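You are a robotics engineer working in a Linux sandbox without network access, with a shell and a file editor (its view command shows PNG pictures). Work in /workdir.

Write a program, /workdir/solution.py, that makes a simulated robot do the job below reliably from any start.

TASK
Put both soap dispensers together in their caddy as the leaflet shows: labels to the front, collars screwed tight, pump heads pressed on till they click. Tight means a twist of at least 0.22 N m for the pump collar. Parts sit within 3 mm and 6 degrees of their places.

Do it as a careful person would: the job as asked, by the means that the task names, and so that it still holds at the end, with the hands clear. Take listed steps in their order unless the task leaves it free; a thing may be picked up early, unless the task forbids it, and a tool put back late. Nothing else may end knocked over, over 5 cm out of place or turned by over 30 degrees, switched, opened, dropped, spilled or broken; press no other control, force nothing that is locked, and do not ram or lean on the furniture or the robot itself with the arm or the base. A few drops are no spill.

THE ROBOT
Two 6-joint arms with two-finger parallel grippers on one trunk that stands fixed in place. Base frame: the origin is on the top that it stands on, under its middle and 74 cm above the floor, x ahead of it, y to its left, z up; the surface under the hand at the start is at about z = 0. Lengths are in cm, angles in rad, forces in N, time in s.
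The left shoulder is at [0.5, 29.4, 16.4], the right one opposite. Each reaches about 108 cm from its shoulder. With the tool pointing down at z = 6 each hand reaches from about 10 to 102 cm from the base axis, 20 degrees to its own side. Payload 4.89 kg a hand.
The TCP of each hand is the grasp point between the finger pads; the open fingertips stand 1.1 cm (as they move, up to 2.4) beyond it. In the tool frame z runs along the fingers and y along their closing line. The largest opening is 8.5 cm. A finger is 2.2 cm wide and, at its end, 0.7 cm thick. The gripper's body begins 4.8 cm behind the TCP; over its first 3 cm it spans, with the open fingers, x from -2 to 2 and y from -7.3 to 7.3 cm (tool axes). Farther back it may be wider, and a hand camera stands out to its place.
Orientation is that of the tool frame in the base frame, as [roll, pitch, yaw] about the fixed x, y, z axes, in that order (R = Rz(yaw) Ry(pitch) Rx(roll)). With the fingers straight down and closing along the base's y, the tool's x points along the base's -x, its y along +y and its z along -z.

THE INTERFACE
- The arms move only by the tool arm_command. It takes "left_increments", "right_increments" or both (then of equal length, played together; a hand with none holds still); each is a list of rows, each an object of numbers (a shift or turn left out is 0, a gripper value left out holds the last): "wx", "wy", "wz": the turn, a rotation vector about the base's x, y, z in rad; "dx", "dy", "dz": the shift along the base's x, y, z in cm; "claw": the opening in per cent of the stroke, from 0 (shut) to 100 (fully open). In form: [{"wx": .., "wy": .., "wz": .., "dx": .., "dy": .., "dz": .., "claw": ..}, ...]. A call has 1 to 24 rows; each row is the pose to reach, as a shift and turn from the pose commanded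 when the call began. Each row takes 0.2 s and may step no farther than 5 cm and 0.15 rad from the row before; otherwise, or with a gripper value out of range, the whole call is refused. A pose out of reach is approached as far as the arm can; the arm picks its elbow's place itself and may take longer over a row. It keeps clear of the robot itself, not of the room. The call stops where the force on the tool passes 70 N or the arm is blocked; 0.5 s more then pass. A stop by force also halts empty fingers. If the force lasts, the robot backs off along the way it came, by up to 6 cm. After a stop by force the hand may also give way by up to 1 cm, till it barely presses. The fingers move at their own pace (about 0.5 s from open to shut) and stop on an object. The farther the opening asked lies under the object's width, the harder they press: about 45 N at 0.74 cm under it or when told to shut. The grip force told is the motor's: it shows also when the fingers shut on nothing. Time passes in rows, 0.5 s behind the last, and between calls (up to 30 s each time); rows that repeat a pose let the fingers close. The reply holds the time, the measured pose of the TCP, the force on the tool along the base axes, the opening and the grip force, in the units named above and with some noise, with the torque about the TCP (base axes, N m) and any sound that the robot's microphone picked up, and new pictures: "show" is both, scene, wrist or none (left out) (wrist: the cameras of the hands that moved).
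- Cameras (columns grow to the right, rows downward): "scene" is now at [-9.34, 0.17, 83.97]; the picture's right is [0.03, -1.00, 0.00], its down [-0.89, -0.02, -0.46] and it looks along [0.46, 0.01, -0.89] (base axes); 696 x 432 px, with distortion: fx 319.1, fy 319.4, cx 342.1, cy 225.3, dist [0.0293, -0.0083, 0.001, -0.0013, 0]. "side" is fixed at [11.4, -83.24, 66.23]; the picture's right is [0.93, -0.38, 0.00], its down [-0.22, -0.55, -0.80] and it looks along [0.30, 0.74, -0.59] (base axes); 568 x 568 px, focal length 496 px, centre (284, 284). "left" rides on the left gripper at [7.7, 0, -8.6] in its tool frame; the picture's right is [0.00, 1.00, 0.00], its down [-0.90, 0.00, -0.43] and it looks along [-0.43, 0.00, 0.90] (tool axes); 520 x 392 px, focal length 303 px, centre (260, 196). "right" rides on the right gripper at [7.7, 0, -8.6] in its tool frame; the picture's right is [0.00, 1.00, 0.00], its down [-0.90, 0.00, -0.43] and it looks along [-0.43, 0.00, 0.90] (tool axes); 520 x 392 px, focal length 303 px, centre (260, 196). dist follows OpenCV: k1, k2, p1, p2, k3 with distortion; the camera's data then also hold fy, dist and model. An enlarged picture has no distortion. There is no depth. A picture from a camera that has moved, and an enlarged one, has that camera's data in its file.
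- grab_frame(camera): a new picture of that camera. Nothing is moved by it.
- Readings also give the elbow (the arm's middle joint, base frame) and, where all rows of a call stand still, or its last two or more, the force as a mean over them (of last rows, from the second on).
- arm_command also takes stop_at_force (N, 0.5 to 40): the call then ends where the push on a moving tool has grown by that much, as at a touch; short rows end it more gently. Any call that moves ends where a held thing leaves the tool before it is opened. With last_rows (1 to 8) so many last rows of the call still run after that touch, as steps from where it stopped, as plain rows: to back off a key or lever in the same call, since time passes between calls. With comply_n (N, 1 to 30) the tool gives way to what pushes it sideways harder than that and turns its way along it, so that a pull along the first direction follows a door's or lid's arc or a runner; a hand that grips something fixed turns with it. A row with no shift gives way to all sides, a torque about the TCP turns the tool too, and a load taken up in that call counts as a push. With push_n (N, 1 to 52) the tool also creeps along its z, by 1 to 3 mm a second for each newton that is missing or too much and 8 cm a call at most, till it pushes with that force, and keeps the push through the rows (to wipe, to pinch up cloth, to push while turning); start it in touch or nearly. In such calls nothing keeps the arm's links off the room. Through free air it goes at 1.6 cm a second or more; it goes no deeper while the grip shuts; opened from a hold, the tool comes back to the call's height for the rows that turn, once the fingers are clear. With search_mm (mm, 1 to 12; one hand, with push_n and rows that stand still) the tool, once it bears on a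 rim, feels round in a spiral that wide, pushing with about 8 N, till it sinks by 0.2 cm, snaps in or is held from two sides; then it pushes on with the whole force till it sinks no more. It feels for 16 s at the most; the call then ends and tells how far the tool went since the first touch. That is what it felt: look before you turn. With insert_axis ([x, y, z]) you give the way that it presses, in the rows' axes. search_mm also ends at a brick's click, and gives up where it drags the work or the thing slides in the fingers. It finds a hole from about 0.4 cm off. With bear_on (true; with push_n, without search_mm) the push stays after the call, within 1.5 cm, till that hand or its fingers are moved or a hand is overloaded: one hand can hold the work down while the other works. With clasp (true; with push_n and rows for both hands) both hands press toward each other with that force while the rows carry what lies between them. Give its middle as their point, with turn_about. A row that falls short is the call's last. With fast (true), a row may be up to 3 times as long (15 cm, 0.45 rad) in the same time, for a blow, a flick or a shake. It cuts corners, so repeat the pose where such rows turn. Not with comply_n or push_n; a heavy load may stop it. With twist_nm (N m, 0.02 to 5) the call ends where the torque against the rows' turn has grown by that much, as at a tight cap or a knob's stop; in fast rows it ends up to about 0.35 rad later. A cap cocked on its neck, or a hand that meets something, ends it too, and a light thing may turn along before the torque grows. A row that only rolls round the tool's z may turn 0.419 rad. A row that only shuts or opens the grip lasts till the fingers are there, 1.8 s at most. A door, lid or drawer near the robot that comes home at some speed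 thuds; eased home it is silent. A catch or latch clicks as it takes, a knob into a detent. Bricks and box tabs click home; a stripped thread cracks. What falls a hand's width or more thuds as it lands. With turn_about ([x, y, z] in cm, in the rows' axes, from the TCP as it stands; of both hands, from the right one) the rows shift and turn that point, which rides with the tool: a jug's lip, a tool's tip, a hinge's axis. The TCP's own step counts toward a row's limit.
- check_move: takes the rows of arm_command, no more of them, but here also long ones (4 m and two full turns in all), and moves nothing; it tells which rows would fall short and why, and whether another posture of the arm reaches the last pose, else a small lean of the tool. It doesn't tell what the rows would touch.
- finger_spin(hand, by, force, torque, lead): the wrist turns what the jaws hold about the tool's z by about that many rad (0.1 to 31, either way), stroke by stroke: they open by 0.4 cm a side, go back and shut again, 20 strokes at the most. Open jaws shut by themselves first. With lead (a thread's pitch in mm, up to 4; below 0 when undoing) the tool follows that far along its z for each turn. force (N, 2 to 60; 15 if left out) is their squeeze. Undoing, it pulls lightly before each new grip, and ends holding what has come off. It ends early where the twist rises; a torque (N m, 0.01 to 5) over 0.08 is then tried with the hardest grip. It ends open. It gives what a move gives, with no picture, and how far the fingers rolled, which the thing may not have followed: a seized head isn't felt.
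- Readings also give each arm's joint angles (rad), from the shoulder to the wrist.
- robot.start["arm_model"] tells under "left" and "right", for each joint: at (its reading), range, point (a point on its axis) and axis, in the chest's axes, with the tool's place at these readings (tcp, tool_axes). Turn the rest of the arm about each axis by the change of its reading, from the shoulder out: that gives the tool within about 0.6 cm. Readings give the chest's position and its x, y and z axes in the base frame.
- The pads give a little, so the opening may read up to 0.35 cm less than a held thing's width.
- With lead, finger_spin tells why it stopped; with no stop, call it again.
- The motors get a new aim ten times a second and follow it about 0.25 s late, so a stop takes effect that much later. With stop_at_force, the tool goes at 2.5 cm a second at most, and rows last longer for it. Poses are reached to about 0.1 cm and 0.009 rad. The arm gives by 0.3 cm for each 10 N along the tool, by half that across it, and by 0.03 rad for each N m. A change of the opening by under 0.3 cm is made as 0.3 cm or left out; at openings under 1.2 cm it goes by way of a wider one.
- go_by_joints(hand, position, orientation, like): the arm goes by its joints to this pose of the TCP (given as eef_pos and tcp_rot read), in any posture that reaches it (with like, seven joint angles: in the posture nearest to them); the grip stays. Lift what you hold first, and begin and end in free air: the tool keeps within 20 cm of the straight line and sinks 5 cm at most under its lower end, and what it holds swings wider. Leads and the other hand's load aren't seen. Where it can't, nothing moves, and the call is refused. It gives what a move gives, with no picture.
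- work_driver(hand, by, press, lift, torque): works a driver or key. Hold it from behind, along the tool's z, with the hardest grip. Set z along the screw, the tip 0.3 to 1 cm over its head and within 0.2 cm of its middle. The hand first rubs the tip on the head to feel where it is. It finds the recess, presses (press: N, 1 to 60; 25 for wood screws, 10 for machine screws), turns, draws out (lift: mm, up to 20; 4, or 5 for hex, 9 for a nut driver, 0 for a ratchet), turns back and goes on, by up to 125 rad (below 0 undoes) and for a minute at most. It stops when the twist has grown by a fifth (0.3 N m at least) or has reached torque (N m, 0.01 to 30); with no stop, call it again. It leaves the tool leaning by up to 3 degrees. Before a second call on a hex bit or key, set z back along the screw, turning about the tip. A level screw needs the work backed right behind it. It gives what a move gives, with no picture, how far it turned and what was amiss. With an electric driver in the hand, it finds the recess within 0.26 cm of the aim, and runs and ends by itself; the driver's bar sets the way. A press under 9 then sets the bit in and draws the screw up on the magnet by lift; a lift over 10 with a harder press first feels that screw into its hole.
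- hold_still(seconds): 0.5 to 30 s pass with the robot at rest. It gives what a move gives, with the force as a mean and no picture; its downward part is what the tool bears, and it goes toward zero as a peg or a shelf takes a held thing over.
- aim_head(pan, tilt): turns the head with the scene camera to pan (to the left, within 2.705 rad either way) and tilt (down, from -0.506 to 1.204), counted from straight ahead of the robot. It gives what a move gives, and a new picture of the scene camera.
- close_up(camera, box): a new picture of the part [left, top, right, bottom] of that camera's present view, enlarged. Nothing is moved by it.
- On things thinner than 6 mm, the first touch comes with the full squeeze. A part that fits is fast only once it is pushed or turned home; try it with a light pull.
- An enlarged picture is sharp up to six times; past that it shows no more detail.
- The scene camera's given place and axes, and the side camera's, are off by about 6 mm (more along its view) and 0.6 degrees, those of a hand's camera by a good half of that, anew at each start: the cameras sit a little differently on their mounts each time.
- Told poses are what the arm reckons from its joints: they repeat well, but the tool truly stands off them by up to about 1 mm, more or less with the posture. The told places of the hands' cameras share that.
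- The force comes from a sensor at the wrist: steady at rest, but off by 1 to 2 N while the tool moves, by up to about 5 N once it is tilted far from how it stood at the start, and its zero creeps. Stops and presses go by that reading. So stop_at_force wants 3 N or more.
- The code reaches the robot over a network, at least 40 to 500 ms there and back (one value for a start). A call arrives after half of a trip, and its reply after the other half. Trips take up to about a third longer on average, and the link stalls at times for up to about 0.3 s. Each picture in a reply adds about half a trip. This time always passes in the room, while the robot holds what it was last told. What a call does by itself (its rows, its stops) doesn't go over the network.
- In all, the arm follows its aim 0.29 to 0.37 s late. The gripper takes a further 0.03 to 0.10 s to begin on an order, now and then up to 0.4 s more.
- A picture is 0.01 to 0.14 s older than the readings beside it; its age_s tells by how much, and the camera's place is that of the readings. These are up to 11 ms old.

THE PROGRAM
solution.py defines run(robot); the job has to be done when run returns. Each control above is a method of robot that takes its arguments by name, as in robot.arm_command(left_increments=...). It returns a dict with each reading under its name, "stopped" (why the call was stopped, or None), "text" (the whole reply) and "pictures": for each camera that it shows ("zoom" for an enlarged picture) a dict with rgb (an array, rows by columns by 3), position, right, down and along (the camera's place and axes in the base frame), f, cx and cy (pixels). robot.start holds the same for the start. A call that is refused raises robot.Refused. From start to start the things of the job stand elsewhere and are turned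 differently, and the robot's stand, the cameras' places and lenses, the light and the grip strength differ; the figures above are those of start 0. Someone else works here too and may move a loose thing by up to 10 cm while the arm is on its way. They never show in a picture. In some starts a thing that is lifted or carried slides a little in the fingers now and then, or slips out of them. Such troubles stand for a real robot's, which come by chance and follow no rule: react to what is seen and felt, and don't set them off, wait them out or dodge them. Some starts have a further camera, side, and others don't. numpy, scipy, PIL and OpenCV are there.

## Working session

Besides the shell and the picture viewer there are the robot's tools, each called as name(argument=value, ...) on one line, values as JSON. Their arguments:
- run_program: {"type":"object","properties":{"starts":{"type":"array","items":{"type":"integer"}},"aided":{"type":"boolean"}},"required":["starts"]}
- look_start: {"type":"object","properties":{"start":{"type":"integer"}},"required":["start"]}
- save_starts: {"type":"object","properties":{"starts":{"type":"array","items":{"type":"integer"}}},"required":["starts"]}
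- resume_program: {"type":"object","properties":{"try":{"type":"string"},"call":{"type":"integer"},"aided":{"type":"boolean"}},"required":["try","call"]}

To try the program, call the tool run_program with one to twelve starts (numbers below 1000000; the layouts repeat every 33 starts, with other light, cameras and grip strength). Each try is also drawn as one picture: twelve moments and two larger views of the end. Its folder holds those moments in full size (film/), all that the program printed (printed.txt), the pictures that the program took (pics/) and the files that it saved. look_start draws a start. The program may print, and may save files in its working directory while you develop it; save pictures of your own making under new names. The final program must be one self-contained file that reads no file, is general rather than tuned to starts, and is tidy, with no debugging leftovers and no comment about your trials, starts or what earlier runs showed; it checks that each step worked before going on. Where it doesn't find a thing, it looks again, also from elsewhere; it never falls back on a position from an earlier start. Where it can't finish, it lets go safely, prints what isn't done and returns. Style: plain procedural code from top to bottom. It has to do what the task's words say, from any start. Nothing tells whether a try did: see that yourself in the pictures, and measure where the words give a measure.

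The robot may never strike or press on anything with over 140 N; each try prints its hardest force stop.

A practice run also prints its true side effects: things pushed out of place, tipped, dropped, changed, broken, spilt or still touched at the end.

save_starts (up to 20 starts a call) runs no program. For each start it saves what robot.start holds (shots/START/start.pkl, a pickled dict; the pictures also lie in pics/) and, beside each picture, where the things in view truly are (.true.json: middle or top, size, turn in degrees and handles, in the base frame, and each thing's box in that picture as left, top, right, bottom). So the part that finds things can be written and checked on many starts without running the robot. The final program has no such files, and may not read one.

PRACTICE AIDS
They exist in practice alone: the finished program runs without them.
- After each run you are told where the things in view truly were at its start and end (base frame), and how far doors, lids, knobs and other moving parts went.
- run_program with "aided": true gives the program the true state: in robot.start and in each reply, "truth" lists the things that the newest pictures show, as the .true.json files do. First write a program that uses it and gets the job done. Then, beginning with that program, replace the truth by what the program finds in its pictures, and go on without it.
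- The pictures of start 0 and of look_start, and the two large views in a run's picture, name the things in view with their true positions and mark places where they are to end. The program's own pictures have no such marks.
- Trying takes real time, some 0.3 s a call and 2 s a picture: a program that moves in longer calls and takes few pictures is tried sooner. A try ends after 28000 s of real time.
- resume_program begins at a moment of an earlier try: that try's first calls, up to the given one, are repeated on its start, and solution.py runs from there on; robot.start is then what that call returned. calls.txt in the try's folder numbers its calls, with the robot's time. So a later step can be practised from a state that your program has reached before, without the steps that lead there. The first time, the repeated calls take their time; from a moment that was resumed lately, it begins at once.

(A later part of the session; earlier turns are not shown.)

```bash
cd /workdir; cat src/h_steps.py
```

```text
# ---------------------------------------------------------------- putting the dispensers together

def seating(height, entry, rest, slack, guide, plain_tries):
    """height: of the part's foot over the bench when it is home. entry: how much higher it may first touch.
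    rest: how much higher it is when the hand has lowered it. slack: within so much of that, it is surely on its seat.
    guide: the part by which the hand aims. plain_tries: how often it aims anew before it feels round for the way in."""
    return SimpleNamespace(height=height, entry=entry, rest=rest, slack=slack, guide=guide, plain_tries=plain_tries)


SEATS = {'bottle': seating(CADDY_FLOOR, 2.8, 0, 1.5, None, 1),
         'seal': seating(11.5, 0.6, 0.25, 0.22, 'bottle', 1),
         'insert': seating(2.3, 10.0, 0, 1.5, 'seal', 3),
         'collar': seating(10.8, 4.9, 0.9, 0.4, 'insert', 0),
         'sleeve': seating(12.8, 2.9, 0, 0.9, 'insert', 0),
         'head': seating(14.55, 1.15, 0.65, 0.9, 'insert', 1)}
TIGHT = 0.22
POCKET_PLAY = 2.6                       # tightening turns a bottle clockwise in its pocket by up to so many degrees
FAINT = 0.15


def seat_of(step, pocket):
    """The pose of that step's part when it is home."""
    seat = of_kind('caddy')[0].pose @ frame((0, POCKETS[pocket], SEATS[step].height))
    if SEATS[step].guide:
        seat[:2, 3] = S.stacks[pocket][SEATS[step].guide].pose[:2, 3]
    return seat @ turned(Z, -POCKET_PLAY / 2 if step == 'head' else 0)


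def showing(part, pose):
    """What there is to see of the part when it sits at that pose on a bottle."""
    return make_thing('stem' if part.kind == 'insert' else part.kind, pose)


def seek_caddy(hand):
    """Looks for the caddy from high above the place where it last stood."""
    place = middle_of(of_kind('caddy')[0])
    poses = [camera_at(hand, place + (0, y, 44), place, X) for y in (-9, 9)]
    if not place_fixture('caddy', [look(hand) for pose in poses if travel(hand, pose)]):
        raise Setback('the caddy was not found')


def sight_caddy(hand):
    """The caddy as the hand's camera shows it near its place."""
    caddy = of_kind('caddy')[0]
    seen_in = sights_of(caddy, [look(hand, middle_of(caddy), 22)])
    found = make_thing('caddy', caddy.pose)
    fit(found, seen_in, LEVEL, 0.15)
    refit(found, seen_in, (1.5, 1.5, 0), LEVEL)
    return found


def vouch_for(hand, step, pocket):
    """Has the free hand look for a fitted part that glare may have hidden. If it is gone, its step is open again."""
    stack = S.stacks[pocket]
    part, pose = stack[step], stack[step].pose
    if not is_home(hand, part, step, pocket):
        if step == list(stack)[-1]:
            del stack[step]
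        raise Setback(f'the {part.kind} no longer shows on its seat')
    part.pose, part.vouched = pose, True


def sight_seat(hand, step, pocket):
    """Measures where the caddy and the part that takes the next one stand.
    False if one of them didn't show, so that the hand had to make way for the other to look."""
    found = sight_caddy(hand)
    if found.score < 0.2:
        seek_caddy(other_hand(hand))
        return False
    move_caddy(found.pose)
    if SEATS[step].guide:
        guide = S.stacks[pocket][SEATS[step].guide]
        seen_in = sights_of(guide, [look(hand, apply(guide.pose, (guide.shape.height - 1) * Z), 9)])
        found, give = showing(guide, guide.pose), (0.3, 0.3, 0.01, 0.0005, 0.0005, 0.005)
        fit(found, seen_in, give, 0.1)
        if refit(found, seen_in, (0.5, 0.5, 0), give) > FAINT:
            guide.pose[:2, 3] = found.pose[:2, 3] + found.pose[:2, 2] * guide.shape.height
        elif not guide.vouched:
            vouch_for(other_hand(hand), SEATS[step].guide, pocket)
            return False
    return True


def excess(part, step):
    """How much higher the part is than the hand should be able to lower it."""
    return part.pose[2, 3] - SEATS[step].height - SEATS[step].rest


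def put_on(step, pocket):
    """Lowers the held part onto its seat: a collar onto the thread, a head till it clicks.
    A hand that leans too far to see the seat has the other hand look for it."""
    part, hand, seat, first_grip = S.held, S.held.hand, SEATS[step], S.held.grip
    spins = ALL_ROUND if HOLDS[part.kind].round else [0]
    is_blind = angle_between(part.grip[:3, 2], -Z) > 35
    if is_blind:
        seek_caddy(other_hand(hand))
    for attempt in range(3):
        goals = np.array([seat_of(step, pocket) @ turned(Z, spin) @ inverse(part.grip) for spin in spins])
        costs = effort(hand, goals, WIDEST, all_but(part, of_kind('caddy')[0], *S.stacks[pocket].values()))
        hovers = [frame((seat.entry + 7) * Z + 2 * side * goal[:3, 1]) @ goal for goal in goals for side in (1, -1)]
        _, index = reach_one([hand], hovers, np.repeat(costs, 2), beyond=np.repeat(frame(seat.rest * Z) @ goals, 2, 0))
        check_grip()
        if step == 'bottle' and gap_between(part.grip, first_grip) > 2:
            part.direct = False
            raise Setback(f'the {part.kind} has slid too far in the fingers')
        if not is_blind and not sight_seat(hand, step, pocket):
            continue
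        goal = seat_of(step, pocket) @ turned(Z, spins[index // 2]) @ inverse(part.grip)
        aside = np.cross(goal[:3, 1], Z) * (0, -0.6, 0.6)[attempt] * (step == 'insert')
        above, bottom = frame((seat.entry + 0.7) * Z + aside) @ goal, frame((seat.rest - 0.2) * Z) @ goal
        glide(hand, frame(2 * Z) @ above)
        glide(hand, above)
        is_untouched = feel(hand, above, bottom, 5, 0.3 if step == 'insert' else 0.15)
        if is_untouched and not is_blind and sight_caddy(hand).score < 0.06:
            glide(hand, above)
            continue
        if excess(part, step) > 0.25:
            check_grip()
        if excess(part, step) > 0.25 and attempt >= seat.plain_tries:
            play(hand, [tool_pose(hand)] * 2, push_n=9, search_mm=3, insert_axis=[0, 0, -1])
        elif 0.25 < excess(part, step) < seat.slack and step != 'head':
            feel(hand, tool_pose(hand), bottom, 5, 0.15)
        if excess(part, step) < seat.slack and (step != 'head' or press_home(seat_of(step, pocket))):
            return
        rise(hand, seat.entry + 2 - seat.rest - excess(part, step))
    raise Setback(f'the {part.kind} does not go onto its seat')


def tighten(hand, collar, seat):
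    """Screws the collar down, then proves the twist with the hardest grip."""
    hold = HOLDS['collar']

    def square(foot, spin=0):
        place = np.r_[collar.pose[:2, 3], foot + hold.at[2, 3] - hold.bite + fingertip(hold.width)]
        return frame(place) @ turned(Z, yaw_of(tool_pose(hand)) + 180 + spin) @ DOWNWARD

    S.held = None
    if not is_near(tool_pose(hand), square(collar.pose[2, 3]), 0.2, 0.025):
        set_gap(hand, hold.width + 1.2)
        glide(hand, square(collar.pose[2, 3]))
    for _ in range(3):
        note(S.robot.finger_spin(hand=hand, by=25, force=20, torque=TIGHT + 0.04, lead=3))
        set_gap(hand, hold.width + 1.2)
        regrips = np.array([square(seat[2, 3] + 0.2, spin) for spin in (0, -30, 30)])
        glide(hand, regrips[np.abs(postures(hand, regrips)[0][:, 5]).argmin()])
        set_gap(hand, 0)
        gripped = tool_pose(hand)
        if gap_of(hand) < hold.width - 0.4:
            break
        play(hand, [gripped @ turned(Z, 0.7 * k) for k in range(1, 21)], twist_nm=TIGHT + 0.05)
        if 'torque' in (S.reply['stopped'] or ''):
            return
    raise Setback('the collar does not come tight')


def press_home(seat):
    """Pushes the held head onto the stem till it clicks, and sets its nozzle to the front. True if it has gone on."""
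    head, hand = S.held, S.held.hand
    home = frame((seat[2, 3] - head.pose[2, 3]) * Z) @ tool_pose(hand)
    for force in (22, 32):
        if not head.clicked:
            feel(hand, tool_pose(hand), frame(-GIVE * (force + 3) * Z) @ home, force, 0.08)
            play(hand, [frame(GIVE * S.reply[hand + '_contact_force'][2] * Z) @ tool_pose(hand)])
    check_grip()
    facing = nudged(head.pose, 0, Z * turn_of(seat @ inverse(head.pose)), head.pose[:3, 3])
    if angle_between(head.pose[:3, 0], facing[:3, 0]) > 2:
        glide(hand, facing @ inverse(head.grip))
    return head.clicked or head.pose[2, 3] < seat[2, 3] + 0.2


def is_home(hand, part, step, pocket):
    """Looks at the part on its seat, from further sides if need be. True if it sits where and as it should."""
    seat, views = seat_of(step, pocket), []
    aim = apply(seat, 12 * Z if step == 'insert' else part.shape.middle)
    size, tipping = (9, 0.002) if step == 'insert' else (2 * part.shape.radius + 3, 0.03)
    for bearings in ((0, 15, -15) if step == 'bottle' or hand != S.busy else (), (35, 55, 15), (-35, -55, -15)):
        if bearings:
            front = frame((8, 0, 22 - seat[2, 3])) @ turned(Z, 180) @ DOWNWARD
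            fronts = [seat @ turned(Z, bearing) @ front for bearing in bearings]
            reach_one([hand], fronts, penalties=np.arange(3))
        views.append(look(hand, aim, size))
        found, seen_in, higher = showing(part, seat), sights_of(part, views[-2:]), 0.7 * (len(views) > 2)
        fit(found, seen_in, (0.3, 0.3, 0.02, 0.002, 0.002, 0.1), 0.15)
        refit(found, seen_in, (0.7, 0.7, higher), (0.2, 0.2, 0.01 + higher / 7, tipping, tipping, 0.1))
        part.pose, part.score = found.pose, found.score
        if step == 'bottle':
            face_label(part, views)
        turn = np.degrees(np.linalg.norm(turn_of(part.pose @ inverse(seat))))
        askew = turn if step in ('bottle', 'head') else tilt_of(part.pose)
        if part.score > FAINT and gap_between(part.pose, seat) < 0.5 and askew < (4 if step == 'head' else 7):
            return True
    if part.score < 2 * FAINT:
        part.pose = seat
    return False


def fetch(kind, step, pocket):
    """Gets the step's part into a hand, upright. True if the hand has taken it on the stem, where it was left."""
    for _ in range(4):
        if S.held:
            set_down()
        part = next_part(kind, seat_of(step, pocket))
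        grasp(part, seat_of(step, pocket))
        is_in_line = np.hypot(*(part.pose - seat_of(step, pocket))[:2, 3]) < 0.5
        if SEATS[step].guide == 'insert' and is_in_line and excess(part, step) < 0.5:
            return True
        lift(part)
        if part.direct:
            return False
    raise Setback(f'the {kind} could not be stood upright')


def open_jobs():
    """The steps still to do, in the leaflet's order.
    The bottle in hand goes first; one that gives trouble waits for the other."""
    in_hand = S.held.kind if S.held else None
    pockets = sorted(S.stacks, key=lambda pocket: -1 if pocket == in_hand else S.attempts['bottle', pocket] // 3)
    return [(step, pocket) for step in SEATS for pocket in pockets if step not in S.stacks[pocket]]


def install():
    """Fetches the part for the next step, fits it and checks it.
    A part still in hand gets one more try with that grip; an insert, which would roll away, is not put down at all."""
    step, pocket = open_jobs()[0]
    kind = pocket if step == 'bottle' else step
    S.attempts[step, pocket] += 1
    if S.held and S.held.kind == kind and S.held.direct:
        S.held.direct = kind == 'insert'
        put_on(step, pocket)
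    elif not fetch(kind, step, pocket) or (step == 'head' and not press_home(seat_of(step, pocket))):
        put_on(step, pocket)
    part, hand, seat = S.held, S.held.hand, seat_of(step, pocket)
    if step == 'collar':
        tighten(hand, part, seat)
    let_go(hand)
    rise(hand, 6)
    if not is_home(hand, part, step, pocket):
        raise Setback(f'the {kind} does not sit as it should')
    part.pose = frame(np.r_[(part.pose - seat)[:2, 3], 0]) @ seat
    S.stacks[pocket][step] = part
    print(f'{S.reply["clock"]:.0f} s: the {step} is fitted ({pocket})')


def back_off():
    """After a setback: the hand lets go unless it carries a part, and draws back if it is down among the things."""
    hand = S.busy
    if not S.held and S.reply[hand + '_grip_force'] > 3:
        let_go(hand)
    if room_among(all_but(S.held), tool_pose(hand)[None, :3, 3], 0, 5.0)[0] < 4 or tool_pose(hand)[2, 3] < 8:
        play(hand, straight(tool_pose(hand), tool_pose(hand) @ frame(-6 * Z), 2.5))


def persist(action, *arguments):
    """Tries the action till it works, a few times at most."""
    for attempt in range(8):
        try:
            if attempt:
                back_off()
            action(*arguments)
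            return True
        except (Setback, S.robot.Refused) as setback:
            print(f'{S.reply["clock"]:.0f} s: {setback}')
    return False


def begin(robot):
    S.robot, S.reply, S.held, S.busy = robot, robot.start, None, 'left'
    S.arms = {hand: make_arm(hand) for hand in HANDS}
    S.mount = {hand: inverse(tool_pose(hand)) @ camera_pose(robot.start['pictures'][hand]) for hand in HANDS}
    S.correction, S.calibrated = {hand: np.eye(4) for hand in HANDS}, set()
    S.things = [make_thing('arm base', frame((*arm.points[0, :2], 0))) for arm in S.arms.values()]
    S.things += [make_thing('mast', np.eye(4)), make_thing('walls', frame(NEAREST_BOARD))]
    S.stacks, S.attempts = {pocket: {} for pocket in POCKETS}, collections.Counter()
    S.spares, S.refuted, S.views = [], [], []
    S.searches, S.failed_surveys, S.outdated, S.fruitless = 0, 0, True, False


def run(robot):
    begin(robot)
    if persist(survey):
        for bottle in sorted(of_kind(*POCKETS), key=lambda bottle: gap_between(bottle.pose, of_kind('caddy')[0].pose)):
            S.stacks[bottle.kind] = S.stacks.pop(bottle.kind)
        while open_jobs() and sum(S.attempts.values()) < 60 and persist(install):
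            pass
    if open_jobs():
        persist(back_off)
    if S.held:
        persist(set_down)
    for hand in (S.busy, other_hand(S.busy)):
        persist(park, hand, parkings(hand))
    undone = ', '.join(f'{step} ({pocket})' for step, pocket in open_jobs())
    print(f'Not done: {undone}' if undone else 'Both dispensers are put together.')
```

```bash
cd /workdir; ls runs/041_start513/d | tail -20; cat dev.py; cat sh.py | head -30; grep -n "def check_grip" -A45 src/g_handle.py
```

```text
0344_seat_collar.jpg
0361_home_collar.jpg
0364_rec_sleev.jpg
0373_grip_sleev.jpg
0375_seat_sleeve.jpg
0382_home_sleeve.jpg
0388_rec_sleev.jpg
0397_grip_sleev.jpg
0399_seat_sleeve.jpg
0407_home_sleeve.jpg
0410_rec_head.jpg
0419_grip_head.jpg
0421_seat_head.jpg
0428_grip_head.jpg
0432_home_head.jpg
0435_rec_head.jpg
0444_grip_head.jpg
0446_seat_head.jpg
0452_grip_head.jpg
0455_home_head.jpg
import glob,pickle,time,sys,os
for _f in sorted(glob.glob('/workdir/src/[a-y]_*.py')): exec(compile(open(_f).read(),_f,'exec'))
from sheet import sheet
np.set_printoptions(precision=3,suppress=True,linewidth=200)
M0=frame((7.7,0,-8.6),(0,-0.4446,0))@turned(Z,90)
def reset():
    S.mount={h:M0 for h in HANDS}; S.correction={h:np.eye(4) for h in HANDS}; S.things=[]; S.outdated=False
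def load(d,pat):
    out=[]
    for f in sorted(glob.glob(f'{d}/{pat}.pkl')):
        p=pickle.load(open(f,'rb')); v=make_view(p['hand'],p,p['gap']); v.rgb=p['rgb']; v.name=os.path.basename(f)[:-4]; v.truth=p.get('truth'); out.append(v)
    return out
NAMES={'soap caddy':'caddy','hand soap bottle':'amber bottle','dish soap bottle':'green bottle','neck seal':'seal','pump insert':'insert','pump collar':'collar','stem sleeve':'sleeve','pump head':'head','linen basket':'basket','leaflet':'leaflet','bottle board':'bottle board','pump board':'pump board'}
def from_truth(t):
    k=NAMES.get(t['name'])
    if k is None: return None
    T=turned(Z,t['yaw']-90); T[:3,3]=t['centre']-T[:3,:3]@SHAPES[k].middle
    if k in('caddy','leaflet','basket','bottle board','pump board'): T[2,3]=0
    elif not t['tilt']: T[2,3]=t['foot_top_z'][0]
    th=make_thing(k,T); th.tilt=t['tilt']; th.centre=np.array(t['centre']); return th
def truth(d): return [from_truth(t) for t in pickle.load(open(d+'/truth.p','rb')).values()]
def draw(view,things,k=1,gamma=0.7,crop=None,others=()):
    im=cv2.resize((255*(view.rgb/255.)**gamma).astype('u1'),None,fx=k,fy=k,interpolation=cv2.INTER_CUBIC)
    for t in things:
        if t is None: continue
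        e=outline(t.shape,t.pose,eye_pose(view)[:3,3],planes_in([view.fingers,*others]),200); P=apply(t.pose,e.point); O=getattr(e,'outward',P)
        for (u,v),o in zip((project(view,P)+.5)*k-.5,O):
            if 0<=u<im.shape[1]-1 and 0<=v<im.shape[0]-1: im[int(round(v)),int(round(u))]=(0,255,0) if o.any() else (255,0,255); im[int(round(v)),int(round(u))+1 if u<im.shape[1]-2 else 0]=im[int(round(v)),int(round(u))]
    if crop is not None:
        c=(project(view,crop[0])+.5)*k; r=int(crop[1]*pixels_per_cm(view,crop[0])*k/2); im=cv2.getRectSubPix(im,(2*r,2*r),(float(round(c[0]))-.5,float(round(c[1]))-.5))
    return im[::-1,::-1].copy()
def show(ims,cols,w,h,labels=None,name='a'): cv2.imwrite(f'/workdir/v/{name}.png',sheet(ims,cols,w,h,labels)[:,:,::-1])
DIRS=sorted(glob.glob('/workdir/runs/013_start*'))
def calib(d):
    reset(); f=d+'/corr.p'
    if os.path.exists(f): S.correction=pickle.load(open(f,'rb'))

def fixtures(d):
    S.things=[make_thing(k,T) for k,T in pickle.load(open(d+'/fix.p','rb'))]+[make_thing('arm base',frame((6,y,0))) for y in (42,-42)]+[make_thing('mast',np.eye(4))]
def err(t,T):
    g=min((x for x in T if x and (x.kind==t.kind or 1)),key=lambda x:np.linalg.norm(x.centre-middle_of(t))); return g,middle_of(t)-g.centre

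def kload(f):
    """Restores the state saved with a picture of a dev run."""
    p=pickle.load(open(f,'rb')); p['rgb']=cv2.imdecode(p['jpg'],-1); S.mount,S.correction=p['mount'],p['correction']; S.things=[]; S.held=None; S.stacks={k:{} for k in POCKETS}; S.outdated=False; S.failed_surveys=0
    for k,P,sc,fitted,held in p['things']:
        if k not in SHAPES: continue
        t=make_thing(k,P); t.score=sc; S.things.append(t)
        if held: S.held=t
    v=make_view(p['hand'],p,p['gap']); v.rgb=p['rgb']; v.truth=p['truth']; v.why=p['why']; v.name=os.path.basename(f)[:-4]
    return v
def terr(t,v):
    c=[x for x in v.truth if NAMES.get(x['name'])==t.kind]
    if not c: return ''
    g=min(c,key=lambda x:np.linalg.norm(middle_of(t)-x['centre'])); return f"err{(middle_of(t)-g['centre']).round(2)} tt{g['tilt']}"

def stload(f):
    saved=pickle.load(open(f,'rb')); start=saved.pop('start'); last=saved.pop('last',None); vars(S).update(saved); S.robot=SimpleNamespace(start=start); S.reply=last; S.views=[]
    for t in S.things+S.spares: t.shape=SHAPES[t.kind]
    S.arms={h:make_arm(h) for h in HANDS}
import sys,cv2,pickle,os
from sheet import sheet
# usage: sh.py out cols w h files...   (pkl pictures are turned by 180 degrees)
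out,cols,w,h=sys.argv[1],int(sys.argv[2]),int(sys.argv[3]),int(sys.argv[4])
ims=[pickle.load(open(f,'rb'))['rgb'][::-1,::-1].copy() if f.endswith('pkl') else cv2.imread(f)[:,:,::-1] for f in sys.argv[5:]]
cv2.imwrite(out,sheet(ims,cols,w,h,[os.path.basename(f)[:-4] for f in sys.argv[5:]])[:,:,::-1])
211:def check_grip():
212-    """Looks at the held part: it may have slid or turned between the pads, and a seal's thin flange may sit cocked."""
213-    part, hand = S.held, S.held.hand
214-    view = look(hand, middle_of(part), 2 * part.shape.radius + 3)
215-    tool, slide = view.fingers.pose, min(1.5, part.shape.radius)
216-    shift = (0.02 if part.kind in POCKETS else 0.08, 0.05, 0.05)
217-    cock, spin = 0.05 if part.kind == 'seal' else 0.002, 0.03 if part.kind == 'head' else 0.001
218-    part.pose = tool @ part.grip
219-    seen_in, axes = sights_of(part, [view], slide), tool[:3, :3]
220-    swung = [tool @ turned(Y, angle) @ part.grip for angle in spread(20, 10 / part.shape.radius)]
221-    fit(part, seen_in, (*shift, 0.001, 0.004, spin), 0.1, axes)
222-    if part.kind == 'seal':
223-        refit(part, seen_in, (0, 0, 0), (*shift, cock, cock, spin), axes)
224-    refit(part, seen_in, (0, 0.13, slide), (*shift[:2], 0.15, 0.001, 0.004, spin), axes)
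225-    refit(part, seen_in, (0, 0, 0), (*shift, 0.001, 0.012, spin), axes, swung, toll=0.12)
226-    loosely = (0.5, 0.05, 0.5, cock, 0.1, spin)
227-    refit(part, seen_in, (slide / 2, 0, slide), loosely, axes, swung, toll=0.2)
228-    if part.kind in POCKETS and part.score < LIKELY:
229-        refit(part, seen_in, (slide, 0, slide), loosely, axes, [frame(-2.5 * Z) @ pose for pose in swung])
230-    part.grip = inverse(tool) @ part.pose
231-    part.pose = tool_pose(hand) @ part.grip
232-
233-
234-def let_go(hand):
235-    S.held = None
236-    set_gap(hand, min(gap_of(hand) + 1.2, WIDEST))
237-
238-
239-def free_spots(count):
240-    """Open places on the bare bench top, handy to both arms and to the caddy."""
241-    spots = grid(np.arange(18, 50, 3), np.arange(-30, 46, 3), [0.5])
242-    room = room_among(all_but(S.held), spots, 0, 8.0)
243-    from_bases = np.min([np.hypot(*(spots - arm.points[0]).T[:2]) for arm in S.arms.values()], axis=0)
244-    cost = np.hypot(*(spots - middle_of(of_kind('caddy')[0])).T[:2]) / 10 - room + (36 - from_bases).clip(0)
245-    best = [i for i in np.argsort(cost) if room[i] > 0.6 * S.held.shape.radius + 1.5]
246-    return spots[best[:count]] - 0.5 * Z
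247-
248-
249-def bench_places(part):
250-    """Tool poses that put the held part on the bench top, as near to upright as the hand can turn it, and their costs.
251-    A bottle that wouldn't stand is laid flat, so that it can be taken from the side of its neck."""
252-    hand, axis, others = part.hand, part.grip[:3, 2], all_but(part)
253-    upright = np.degrees(np.arctan2(axis[0], -axis[2]))
254-    tilts = {max(0, abs(upright) - lean) for lean in (90, 75, 60, 45)}
255-    if part.kind in (*POCKETS, 'insert'):
256-        tilts = {90 if tilt > 10 or part.kind == 'insert' else tilt for tilt in tilts}
```

```bash
cd /workdir; cat src/b_vision.py
```

```text
# ---------------------------------------------------------------- pictures

def camera_pose(picture):
    return frame_from_axes(picture['position'], [picture['right'], picture['down'], picture['along']])


def make_view(hand, picture, gap):
    """A picture with its colour and edge maps. Edges are kept as doubled-angle vectors."""
    smooth = cv2.GaussianBlur(picture['rgb'].astype('f4'), (0, 0), 1.0)
    level = cv2.GaussianBlur(smooth, (0, 0), 4) + 10
    gx, gy = (cv2.Sobel(smooth, -1, *order, scale=1 / 8) / level for order in ((1, 0), (0, 1)))
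    edges = np.dstack([(gx * gx - gy * gy).sum(2), (2 * gx * gy).sum(2)])
    r, g, b = np.moveaxis(np.log(smooth + 6), 2, 0)
    told = camera_pose(picture)
    fingers = SimpleNamespace(shape=gripper_shape(round(gap, 1)), pose=told @ inverse(S.mount[hand]))
    return SimpleNamespace(hand=hand, told=told, f=picture['f'], centre=np.array([picture['cx'], picture['cy']]) - 0.5,
                           size=np.array(smooth.shape[1::-1]), colour=np.dstack([(r + g + b) / 3, r - g, g - b]),
                           edges=edges, fingers=fingers, maps={})


def eye_pose(view):
    return view.told @ S.correction[view.hand]


def project(view, points):
    local = apply(inverse(eye_pose(view)), points)
    return local[..., :2] / np.maximum(local[..., 2:], 0.1) * view.f + view.centre


def pixels_per_cm(view, point):
    return view.f / max(apply(inverse(eye_pose(view)), point)[2], 1.0)


def in_picture(view, pixels, border=3):
    inside = (pixels > border) & (pixels < view.size - 1 - border)
    return inside[..., 0] & inside[..., 1]


def sample(image, pixels):
    """The image's values at a two-dimensional array of pixels."""
    return cv2.remap(image, np.ascontiguousarray(pixels, 'f4'), None, cv2.INTER_LINEAR, borderMode=cv2.BORDER_REPLICATE)


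def saturated(power):
    return power / (power + 0.04 ** 2)


def across(edges, normals):
    """How strongly the sampled edge vectors run across the normals."""
    x, y = normals[..., 0], normals[..., 1]
    return edges[..., 0] * (x * x - y * y) + edges[..., 1] * 2 * x * y


def blurred_edges(view, blur):
    """Edges thinned to lines, then spread so that a clear one gives about 1 within the blur (pixels)."""
    if 'thin' not in view.maps:
        power = np.linalg.norm(view.edges, axis=2)
        angle = np.arctan2(view.edges[..., 1], view.edges[..., 0]) / 2
        here, step = np.dstack(np.meshgrid(*map(np.arange, view.size))), np.dstack([np.cos(angle), np.sin(angle)])
        crest = (power >= sample(power, here + step)) & (power > sample(power, here - step))
        view.maps['thin'] = view.edges * (crest * saturated(power) / (power + 1e-12))[..., None]
    blur = 1.3 ** round(np.log(max(blur, 0.8)) / np.log(1.3))
    if blur not in view.maps:
        view.maps[blur] = cv2.GaussianBlur(view.maps['thin'], (0, 0), blur) * np.float32(2.5 * blur)
    return view.maps[blur]


def cover(view, things, margin=4):
    """A mask that is 0 where the fingers or the things are in the picture and 1 elsewhere."""
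    mask = np.ones(view.size[::-1], 'f4')
    for thing in (view.fingers, *things):
        for points in thing.shape.solids:
            corners = project(view, apply(thing.pose, points)).clip(-9000, 9000).astype('i4')
            cv2.fillConvexPoly(mask, cv2.convexHull(corners), 0)
    mask[[0, -1]] = mask[:, [0, -1]] = 0
    return cv2.erode(mask, np.ones((2 * margin + 1,) * 2, 'u1'))


# ---------------------------------------------------------------- matching shapes to pictures

def sights(middle, radius, views, others):
    """The views that take in a ball at that place, each with the solids that may hide some of it."""
    found, solids = [], planes_in(others)
    for view in views:
        if in_picture(view, project(view, middle), -radius * pixels_per_cm(view, middle)):
            around = solids + planes_in([view.fingers])
            near = screened(middle[None], eye_pose(view)[:3, 3], around, radius)[0]
            found.append((view, list(itertools.compress(around, near))))
    return found


def support(shape, pose, shifts, view, edge, blur):
    """For each shift of the pose and each point of the edge: its pixel, and how well edges and colour bear it out."""
    back = inverse(eye_pose(view))
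    to_eye = back @ pose
    local = (apply(to_eye, edge.point) + (shifts @ back[:3, :3].T)[:, None]).astype('f4')
    rays = local[..., :2] / np.maximum(local[..., 2:], 1)
    pixels = rays * np.float32(view.f) + view.centre.astype('f4')
    along = (edge.tangent @ to_eye[:3, :3].T).astype('f4')
    normals = (along[:, :2] - rays * along[:, 2:])[..., ::-1] * np.float32([1, -1])
    scale = pixels_per_cm(view, apply(pose, shape.middle))
    value = (across(sample(blurred_edges(view, blur * scale), pixels), normals) / (normals ** 2).sum(2)).clip(0, 1)
    rim, tint = edge.outward.any(1), shape.tint_aloft if is_aloft(shape, pose) else shape.tint
    if tint.any() and rim.any():
        out = (edge.outward[rim] @ to_eye[:3, :3].T).astype('f4')
        out = (out[:, :2] - rays[:, rim] * out[:, 2:]) * np.float32(max(1.5, (blur + 0.03 * shape.radius) * scale))
        contrast = (sample(view.colour, pixels[:, rim] - out) - sample(view.colour, pixels[:, rim] + out)) @ tint
        value[:, rim] = (value[:, rim] + contrast.max(2).clip(-1, 1)) / 2
    return pixels, value


def rate(shape, pose, shifts, seen_in, blur, strict=False):
    """How well the shape shows in the sights, for each shift of the pose: 0 (not) to 1.
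    strict: the weaker half of the silhouette counts as much as all the rest."""
    total, weight, most = np.zeros(len(shifts)), np.zeros(len(shifts)), 0
    for view, screens in seen_in:
        edge = outline(shape, pose, eye_pose(view)[:3, 3], screens, 72, is_aloft(shape, pose))
        if len(edge.point) > 3:
            pixels, value = support(shape, pose, shifts, view, edge, blur)
            inside, scale = in_picture(view, pixels), pixels_per_cm(view, apply(pose, shape.middle))
            rim = np.sort(value[0, inside[0] & edge.outward.any(1)])
            if strict and len(rim) > 3:
                value = (value + rim[:len(rim) // 2].mean()) / 2
            total += (value * inside).mean(1) * edge.share * scale
            weight += inside.mean(1) * edge.share * scale
            most = max(most, scale)
    return total / (weight + 0.25 * most + 1e-9)


def likeliest(shape, poses, shifts, seen_in, blur):
    """The best rating among all the poses with all the shifts, and the pose that has it."""
    scores = np.array([rate(shape, pose, shifts, seen_in, blur) for pose in poses])
    which, shift = np.unravel_index(scores.argmax(), scores.shape)
    return scores.max(), frame(shifts[shift]) @ poses[which]


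def score_of(thing, seen_in):
    return rate(thing.shape, thing.pose, np.zeros((1, 3)), seen_in, 0.03, strict=True)[0]


def outlines(thing, seen_in):
    edges = [(view, outline(thing.shape, thing.pose, eye_pose(view)[:3, 3], screens, 130, faint=True))
             for view, screens in seen_in]
    return [(view, edge) for view, edge in edges if len(edge.point) > 3]


def measure(thing, view, edge, reach):
    """For each edge point: the point, the gradient of its pixel offset by its place, the offset to the nearest edge
    in the picture, and a weight."""
    pose = eye_pose(view)
    to_eye = inverse(pose) @ thing.pose
    local, along = apply(to_eye, edge.point), edge.tangent @ to_eye[:3, :3].T
    depth = np.maximum(local[:, 2:], 1)
    rays, scale = local[:, :2] / depth, view.f / depth
    pixels, along = rays * view.f + view.centre, (along[:, :2] - rays * along[:, 2:]) * scale
    span = edge.length * np.hypot(*along.T) * in_picture(view, pixels)
    along = unit(along)
    normals = along[:, ::-1] * (1, -1)
    sigma = max(1.2, reach * scale.mean())
    steps = spread(2.5 * sigma + 1.5, 1)
    line = (pixels[:, None] + steps[:, None] * normals[:, None]).astype('f4')
    edges = sum(sample(view.edges, line + (k * along[:, None]).astype('f4')) for k in (-1.5, 0, 1.5)) / 3
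    strength = np.sqrt(np.maximum(across(edges, normals[:, None]), 0))
    before, at, after = strength[:, :-2], strength[:, 1:-1], strength[:, 2:]
    merit = ((at >= before) & (at > after)) * saturated(at ** 2) * np.exp(-0.5 * (steps[1:-1] / sigma) ** 2)
    best = np.arange(len(local)), merit.argmax(1)
    before, at, after = before[best], at[best], after[best]
    between = ((after - before) / (2 * np.maximum(2 * at - before - after, 1e-9))).clip(-1, 1)
    offsets = steps[1:-1][best[1]] + between * (steps[1] - steps[0])
    slopes = (np.c_[normals, -(normals * rays).sum(1)] * scale) @ pose[:3, :3].T
    return apply(thing.pose, edge.point), slopes, offsets, merit[best] * span / (span.sum() / 40 + 6) / sigma ** 2


def fit(thing, seen_in, give, reach, axes=np.eye(3)):
    """Moves the thing onto its edges. give: how far it may shift (cm) and turn (rad) along each of the axes."""
    prior, moved = np.diag(1 / np.square(give)), np.zeros(6)
    for steps in ((1, 0.7, 0.5), (0.35, 0.25, 0.15), (0.08, 0, 0)):
        edges = outlines(thing, seen_in)
        for step in steps:
            pivot = middle_of(thing)
            normal, pull = prior.copy(), -prior @ moved
            for view, edge in edges:
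                points, slopes, offsets, weights = measure(thing, view, edge, step * reach)
                J = np.hstack([slopes @ axes, np.cross(points - pivot, slopes) @ axes])
                normal += J.T * weights @ J
                pull += J.T * weights @ offsets
            change = np.linalg.solve(normal, pull)
            moved += change
            thing.pose = nudged(thing.pose, axes @ change[:3], axes @ change[3:], pivot)
    thing.score = score_of(thing, seen_in)
    return thing.score


def refit(thing, seen_in, spans, give, axes=np.eye(3), poses=None, toll=0):
    """Looks for the fitted thing, or for any of the poses, up to so many cm off along each of the axes, and for a
    head's nozzle to either side. Moves the thing if it shows clearly better there, and by the toll more for each cm."""
    step = min(0.25, 0.12 * thing.shape.radius)
    poses = poses or [thing.pose @ turned(Z, spin) for spin in (spread(24, 3) if thing.kind == 'head' else [0])]
    shifts = grid(*[spread(span, step) for span in spans]) @ axes.T
    rival = make_thing(thing.kind, likeliest(thing.shape, poses, shifts, seen_in, 0.5 * step)[1])
    fit(rival, seen_in, give, step, axes)
    if rival.score > thing.score + 0.06 + toll * np.linalg.norm(middle_of(rival) - middle_of(thing)):
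        thing.pose, thing.score = rival.pose, rival.score
    return thing.score


def fit_mount(hand, caddy, seen_in):
    """Finds how the camera sits on the hand, together with the caddy's place, from views at several wrist angles."""
    caddy.score = 0
    refit(caddy, seen_in[:1], (2, 2, 0), (1, 1, 0.003, 0.0005, 0.0005, 0.1))
    shifts = grid(spread(1.6, 0.2), spread(1.6, 0.2), [0])
    offsets = shifts @ eye_pose(seen_in[0][0])[:3, :3]
    best = np.argmax(sum(rate(caddy.shape, caddy.pose, shifts - offsets @ eye_pose(sight[0])[:3, :3].T, [sight], 0.15)
                         for sight in seen_in))
    caddy.pose, S.correction[hand] = frame(shifts[best]) @ caddy.pose, S.correction[hand] @ frame(offsets[best])
    prior = np.diag(1 / np.square([1, 1, 0.02, 0.001, 0.001, 0.1] + [0.4, 0.4, 0.6] + [0.005] * 3))
    moved = np.zeros(12)
    for step in np.r_[0.3 * 0.75 ** np.arange(9), 0, 0, 0]:
        pivot = middle_of(caddy)
        normal, pull = prior.copy(), -prior @ moved
        for view, edge in outlines(caddy, seen_in):
            points, slopes, offsets, weights = measure(caddy, view, edge, step)
            R, eye = eye_pose(view)[:3, :3], eye_pose(view)[:3, 3]
            J = np.hstack([slopes, np.cross(points - pivot, slopes), -slopes @ R, -np.cross(points - eye, slopes) @ R])
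            normal += J.T * weights @ J
            pull += J.T * weights @ offsets
        change = np.linalg.solve(normal, pull)
        moved += change
        caddy.pose = nudged(caddy.pose, change[:3], change[3:6], pivot)
        S.correction[hand] = S.correction[hand] @ frame(change[6:9], change[9:])
    return [score_of(caddy, [sight]) for sight in seen_in]
```

```bash
cd /workdir; d=runs/041_start513/d; python sh.py v/a.png 3 520 400 $d/0419_grip_head.jpg $d/0428_grip_head.jpg $d/0432_home_head.jpg $d/0444_grip_head.jpg $d/0452_grip_head.jpg $d/0455_home_head.jpg; grep -h "home True.* head" runs/0{35,36,37,39,41}_start*/log.txt | awk '{print $NF}' | sort | uniq -c; grep -n "'head'" src/a_geometry.py src/c_find.py src/g_handle.py
```

```text
     29 dyaw-0
     16 dyaw-1
      1 dyaw-6
     41 dyaw0
     20 dyaw1
      1 dyaw2
src/a_geometry.py:198:    'head': make_shape([lathe((1.2, 1.3), (2, 1.3), (2.2, 1.1)), lathe((0, 0.8), (1.2, 0.8)), NOZZLE,
src/c_find.py:122:        spins = range(0, 90, 15) if kind in POCKETS else range(0, 360, 15) if kind == 'head' else [0]
src/c_find.py:124:    rolls = (0, 30, 60) if kind in POCKETS else (76, -76) if kind == 'head' and tilt > 45 else [0]
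src/c_find.py:125:    headings = range(0, 360, 10 if kind == 'insert' else 30 if tilt < 50 and kind != 'head' else 18)
src/c_find.py:175:         'collar': (0, 30, 90, 180), 'sleeve': (0, 90), 'head': (0, 18, 69, 90, 180), 'insert': (90,)}
src/g_handle.py:21:         'head': holding(2.6, frame(1.6 * Z), 0.75, 1.0, (0, 180, 25, -25, 155, 205), 15)}
src/g_handle.py:27:              'head': [holding(2.6, frame(1.6 * Z), 0.5, 1.0,
src/g_handle.py:217:    cock, spin = 0.05 if part.kind == 'seal' else 0.002, 0.03 if part.kind == 'head' else 0.001
```

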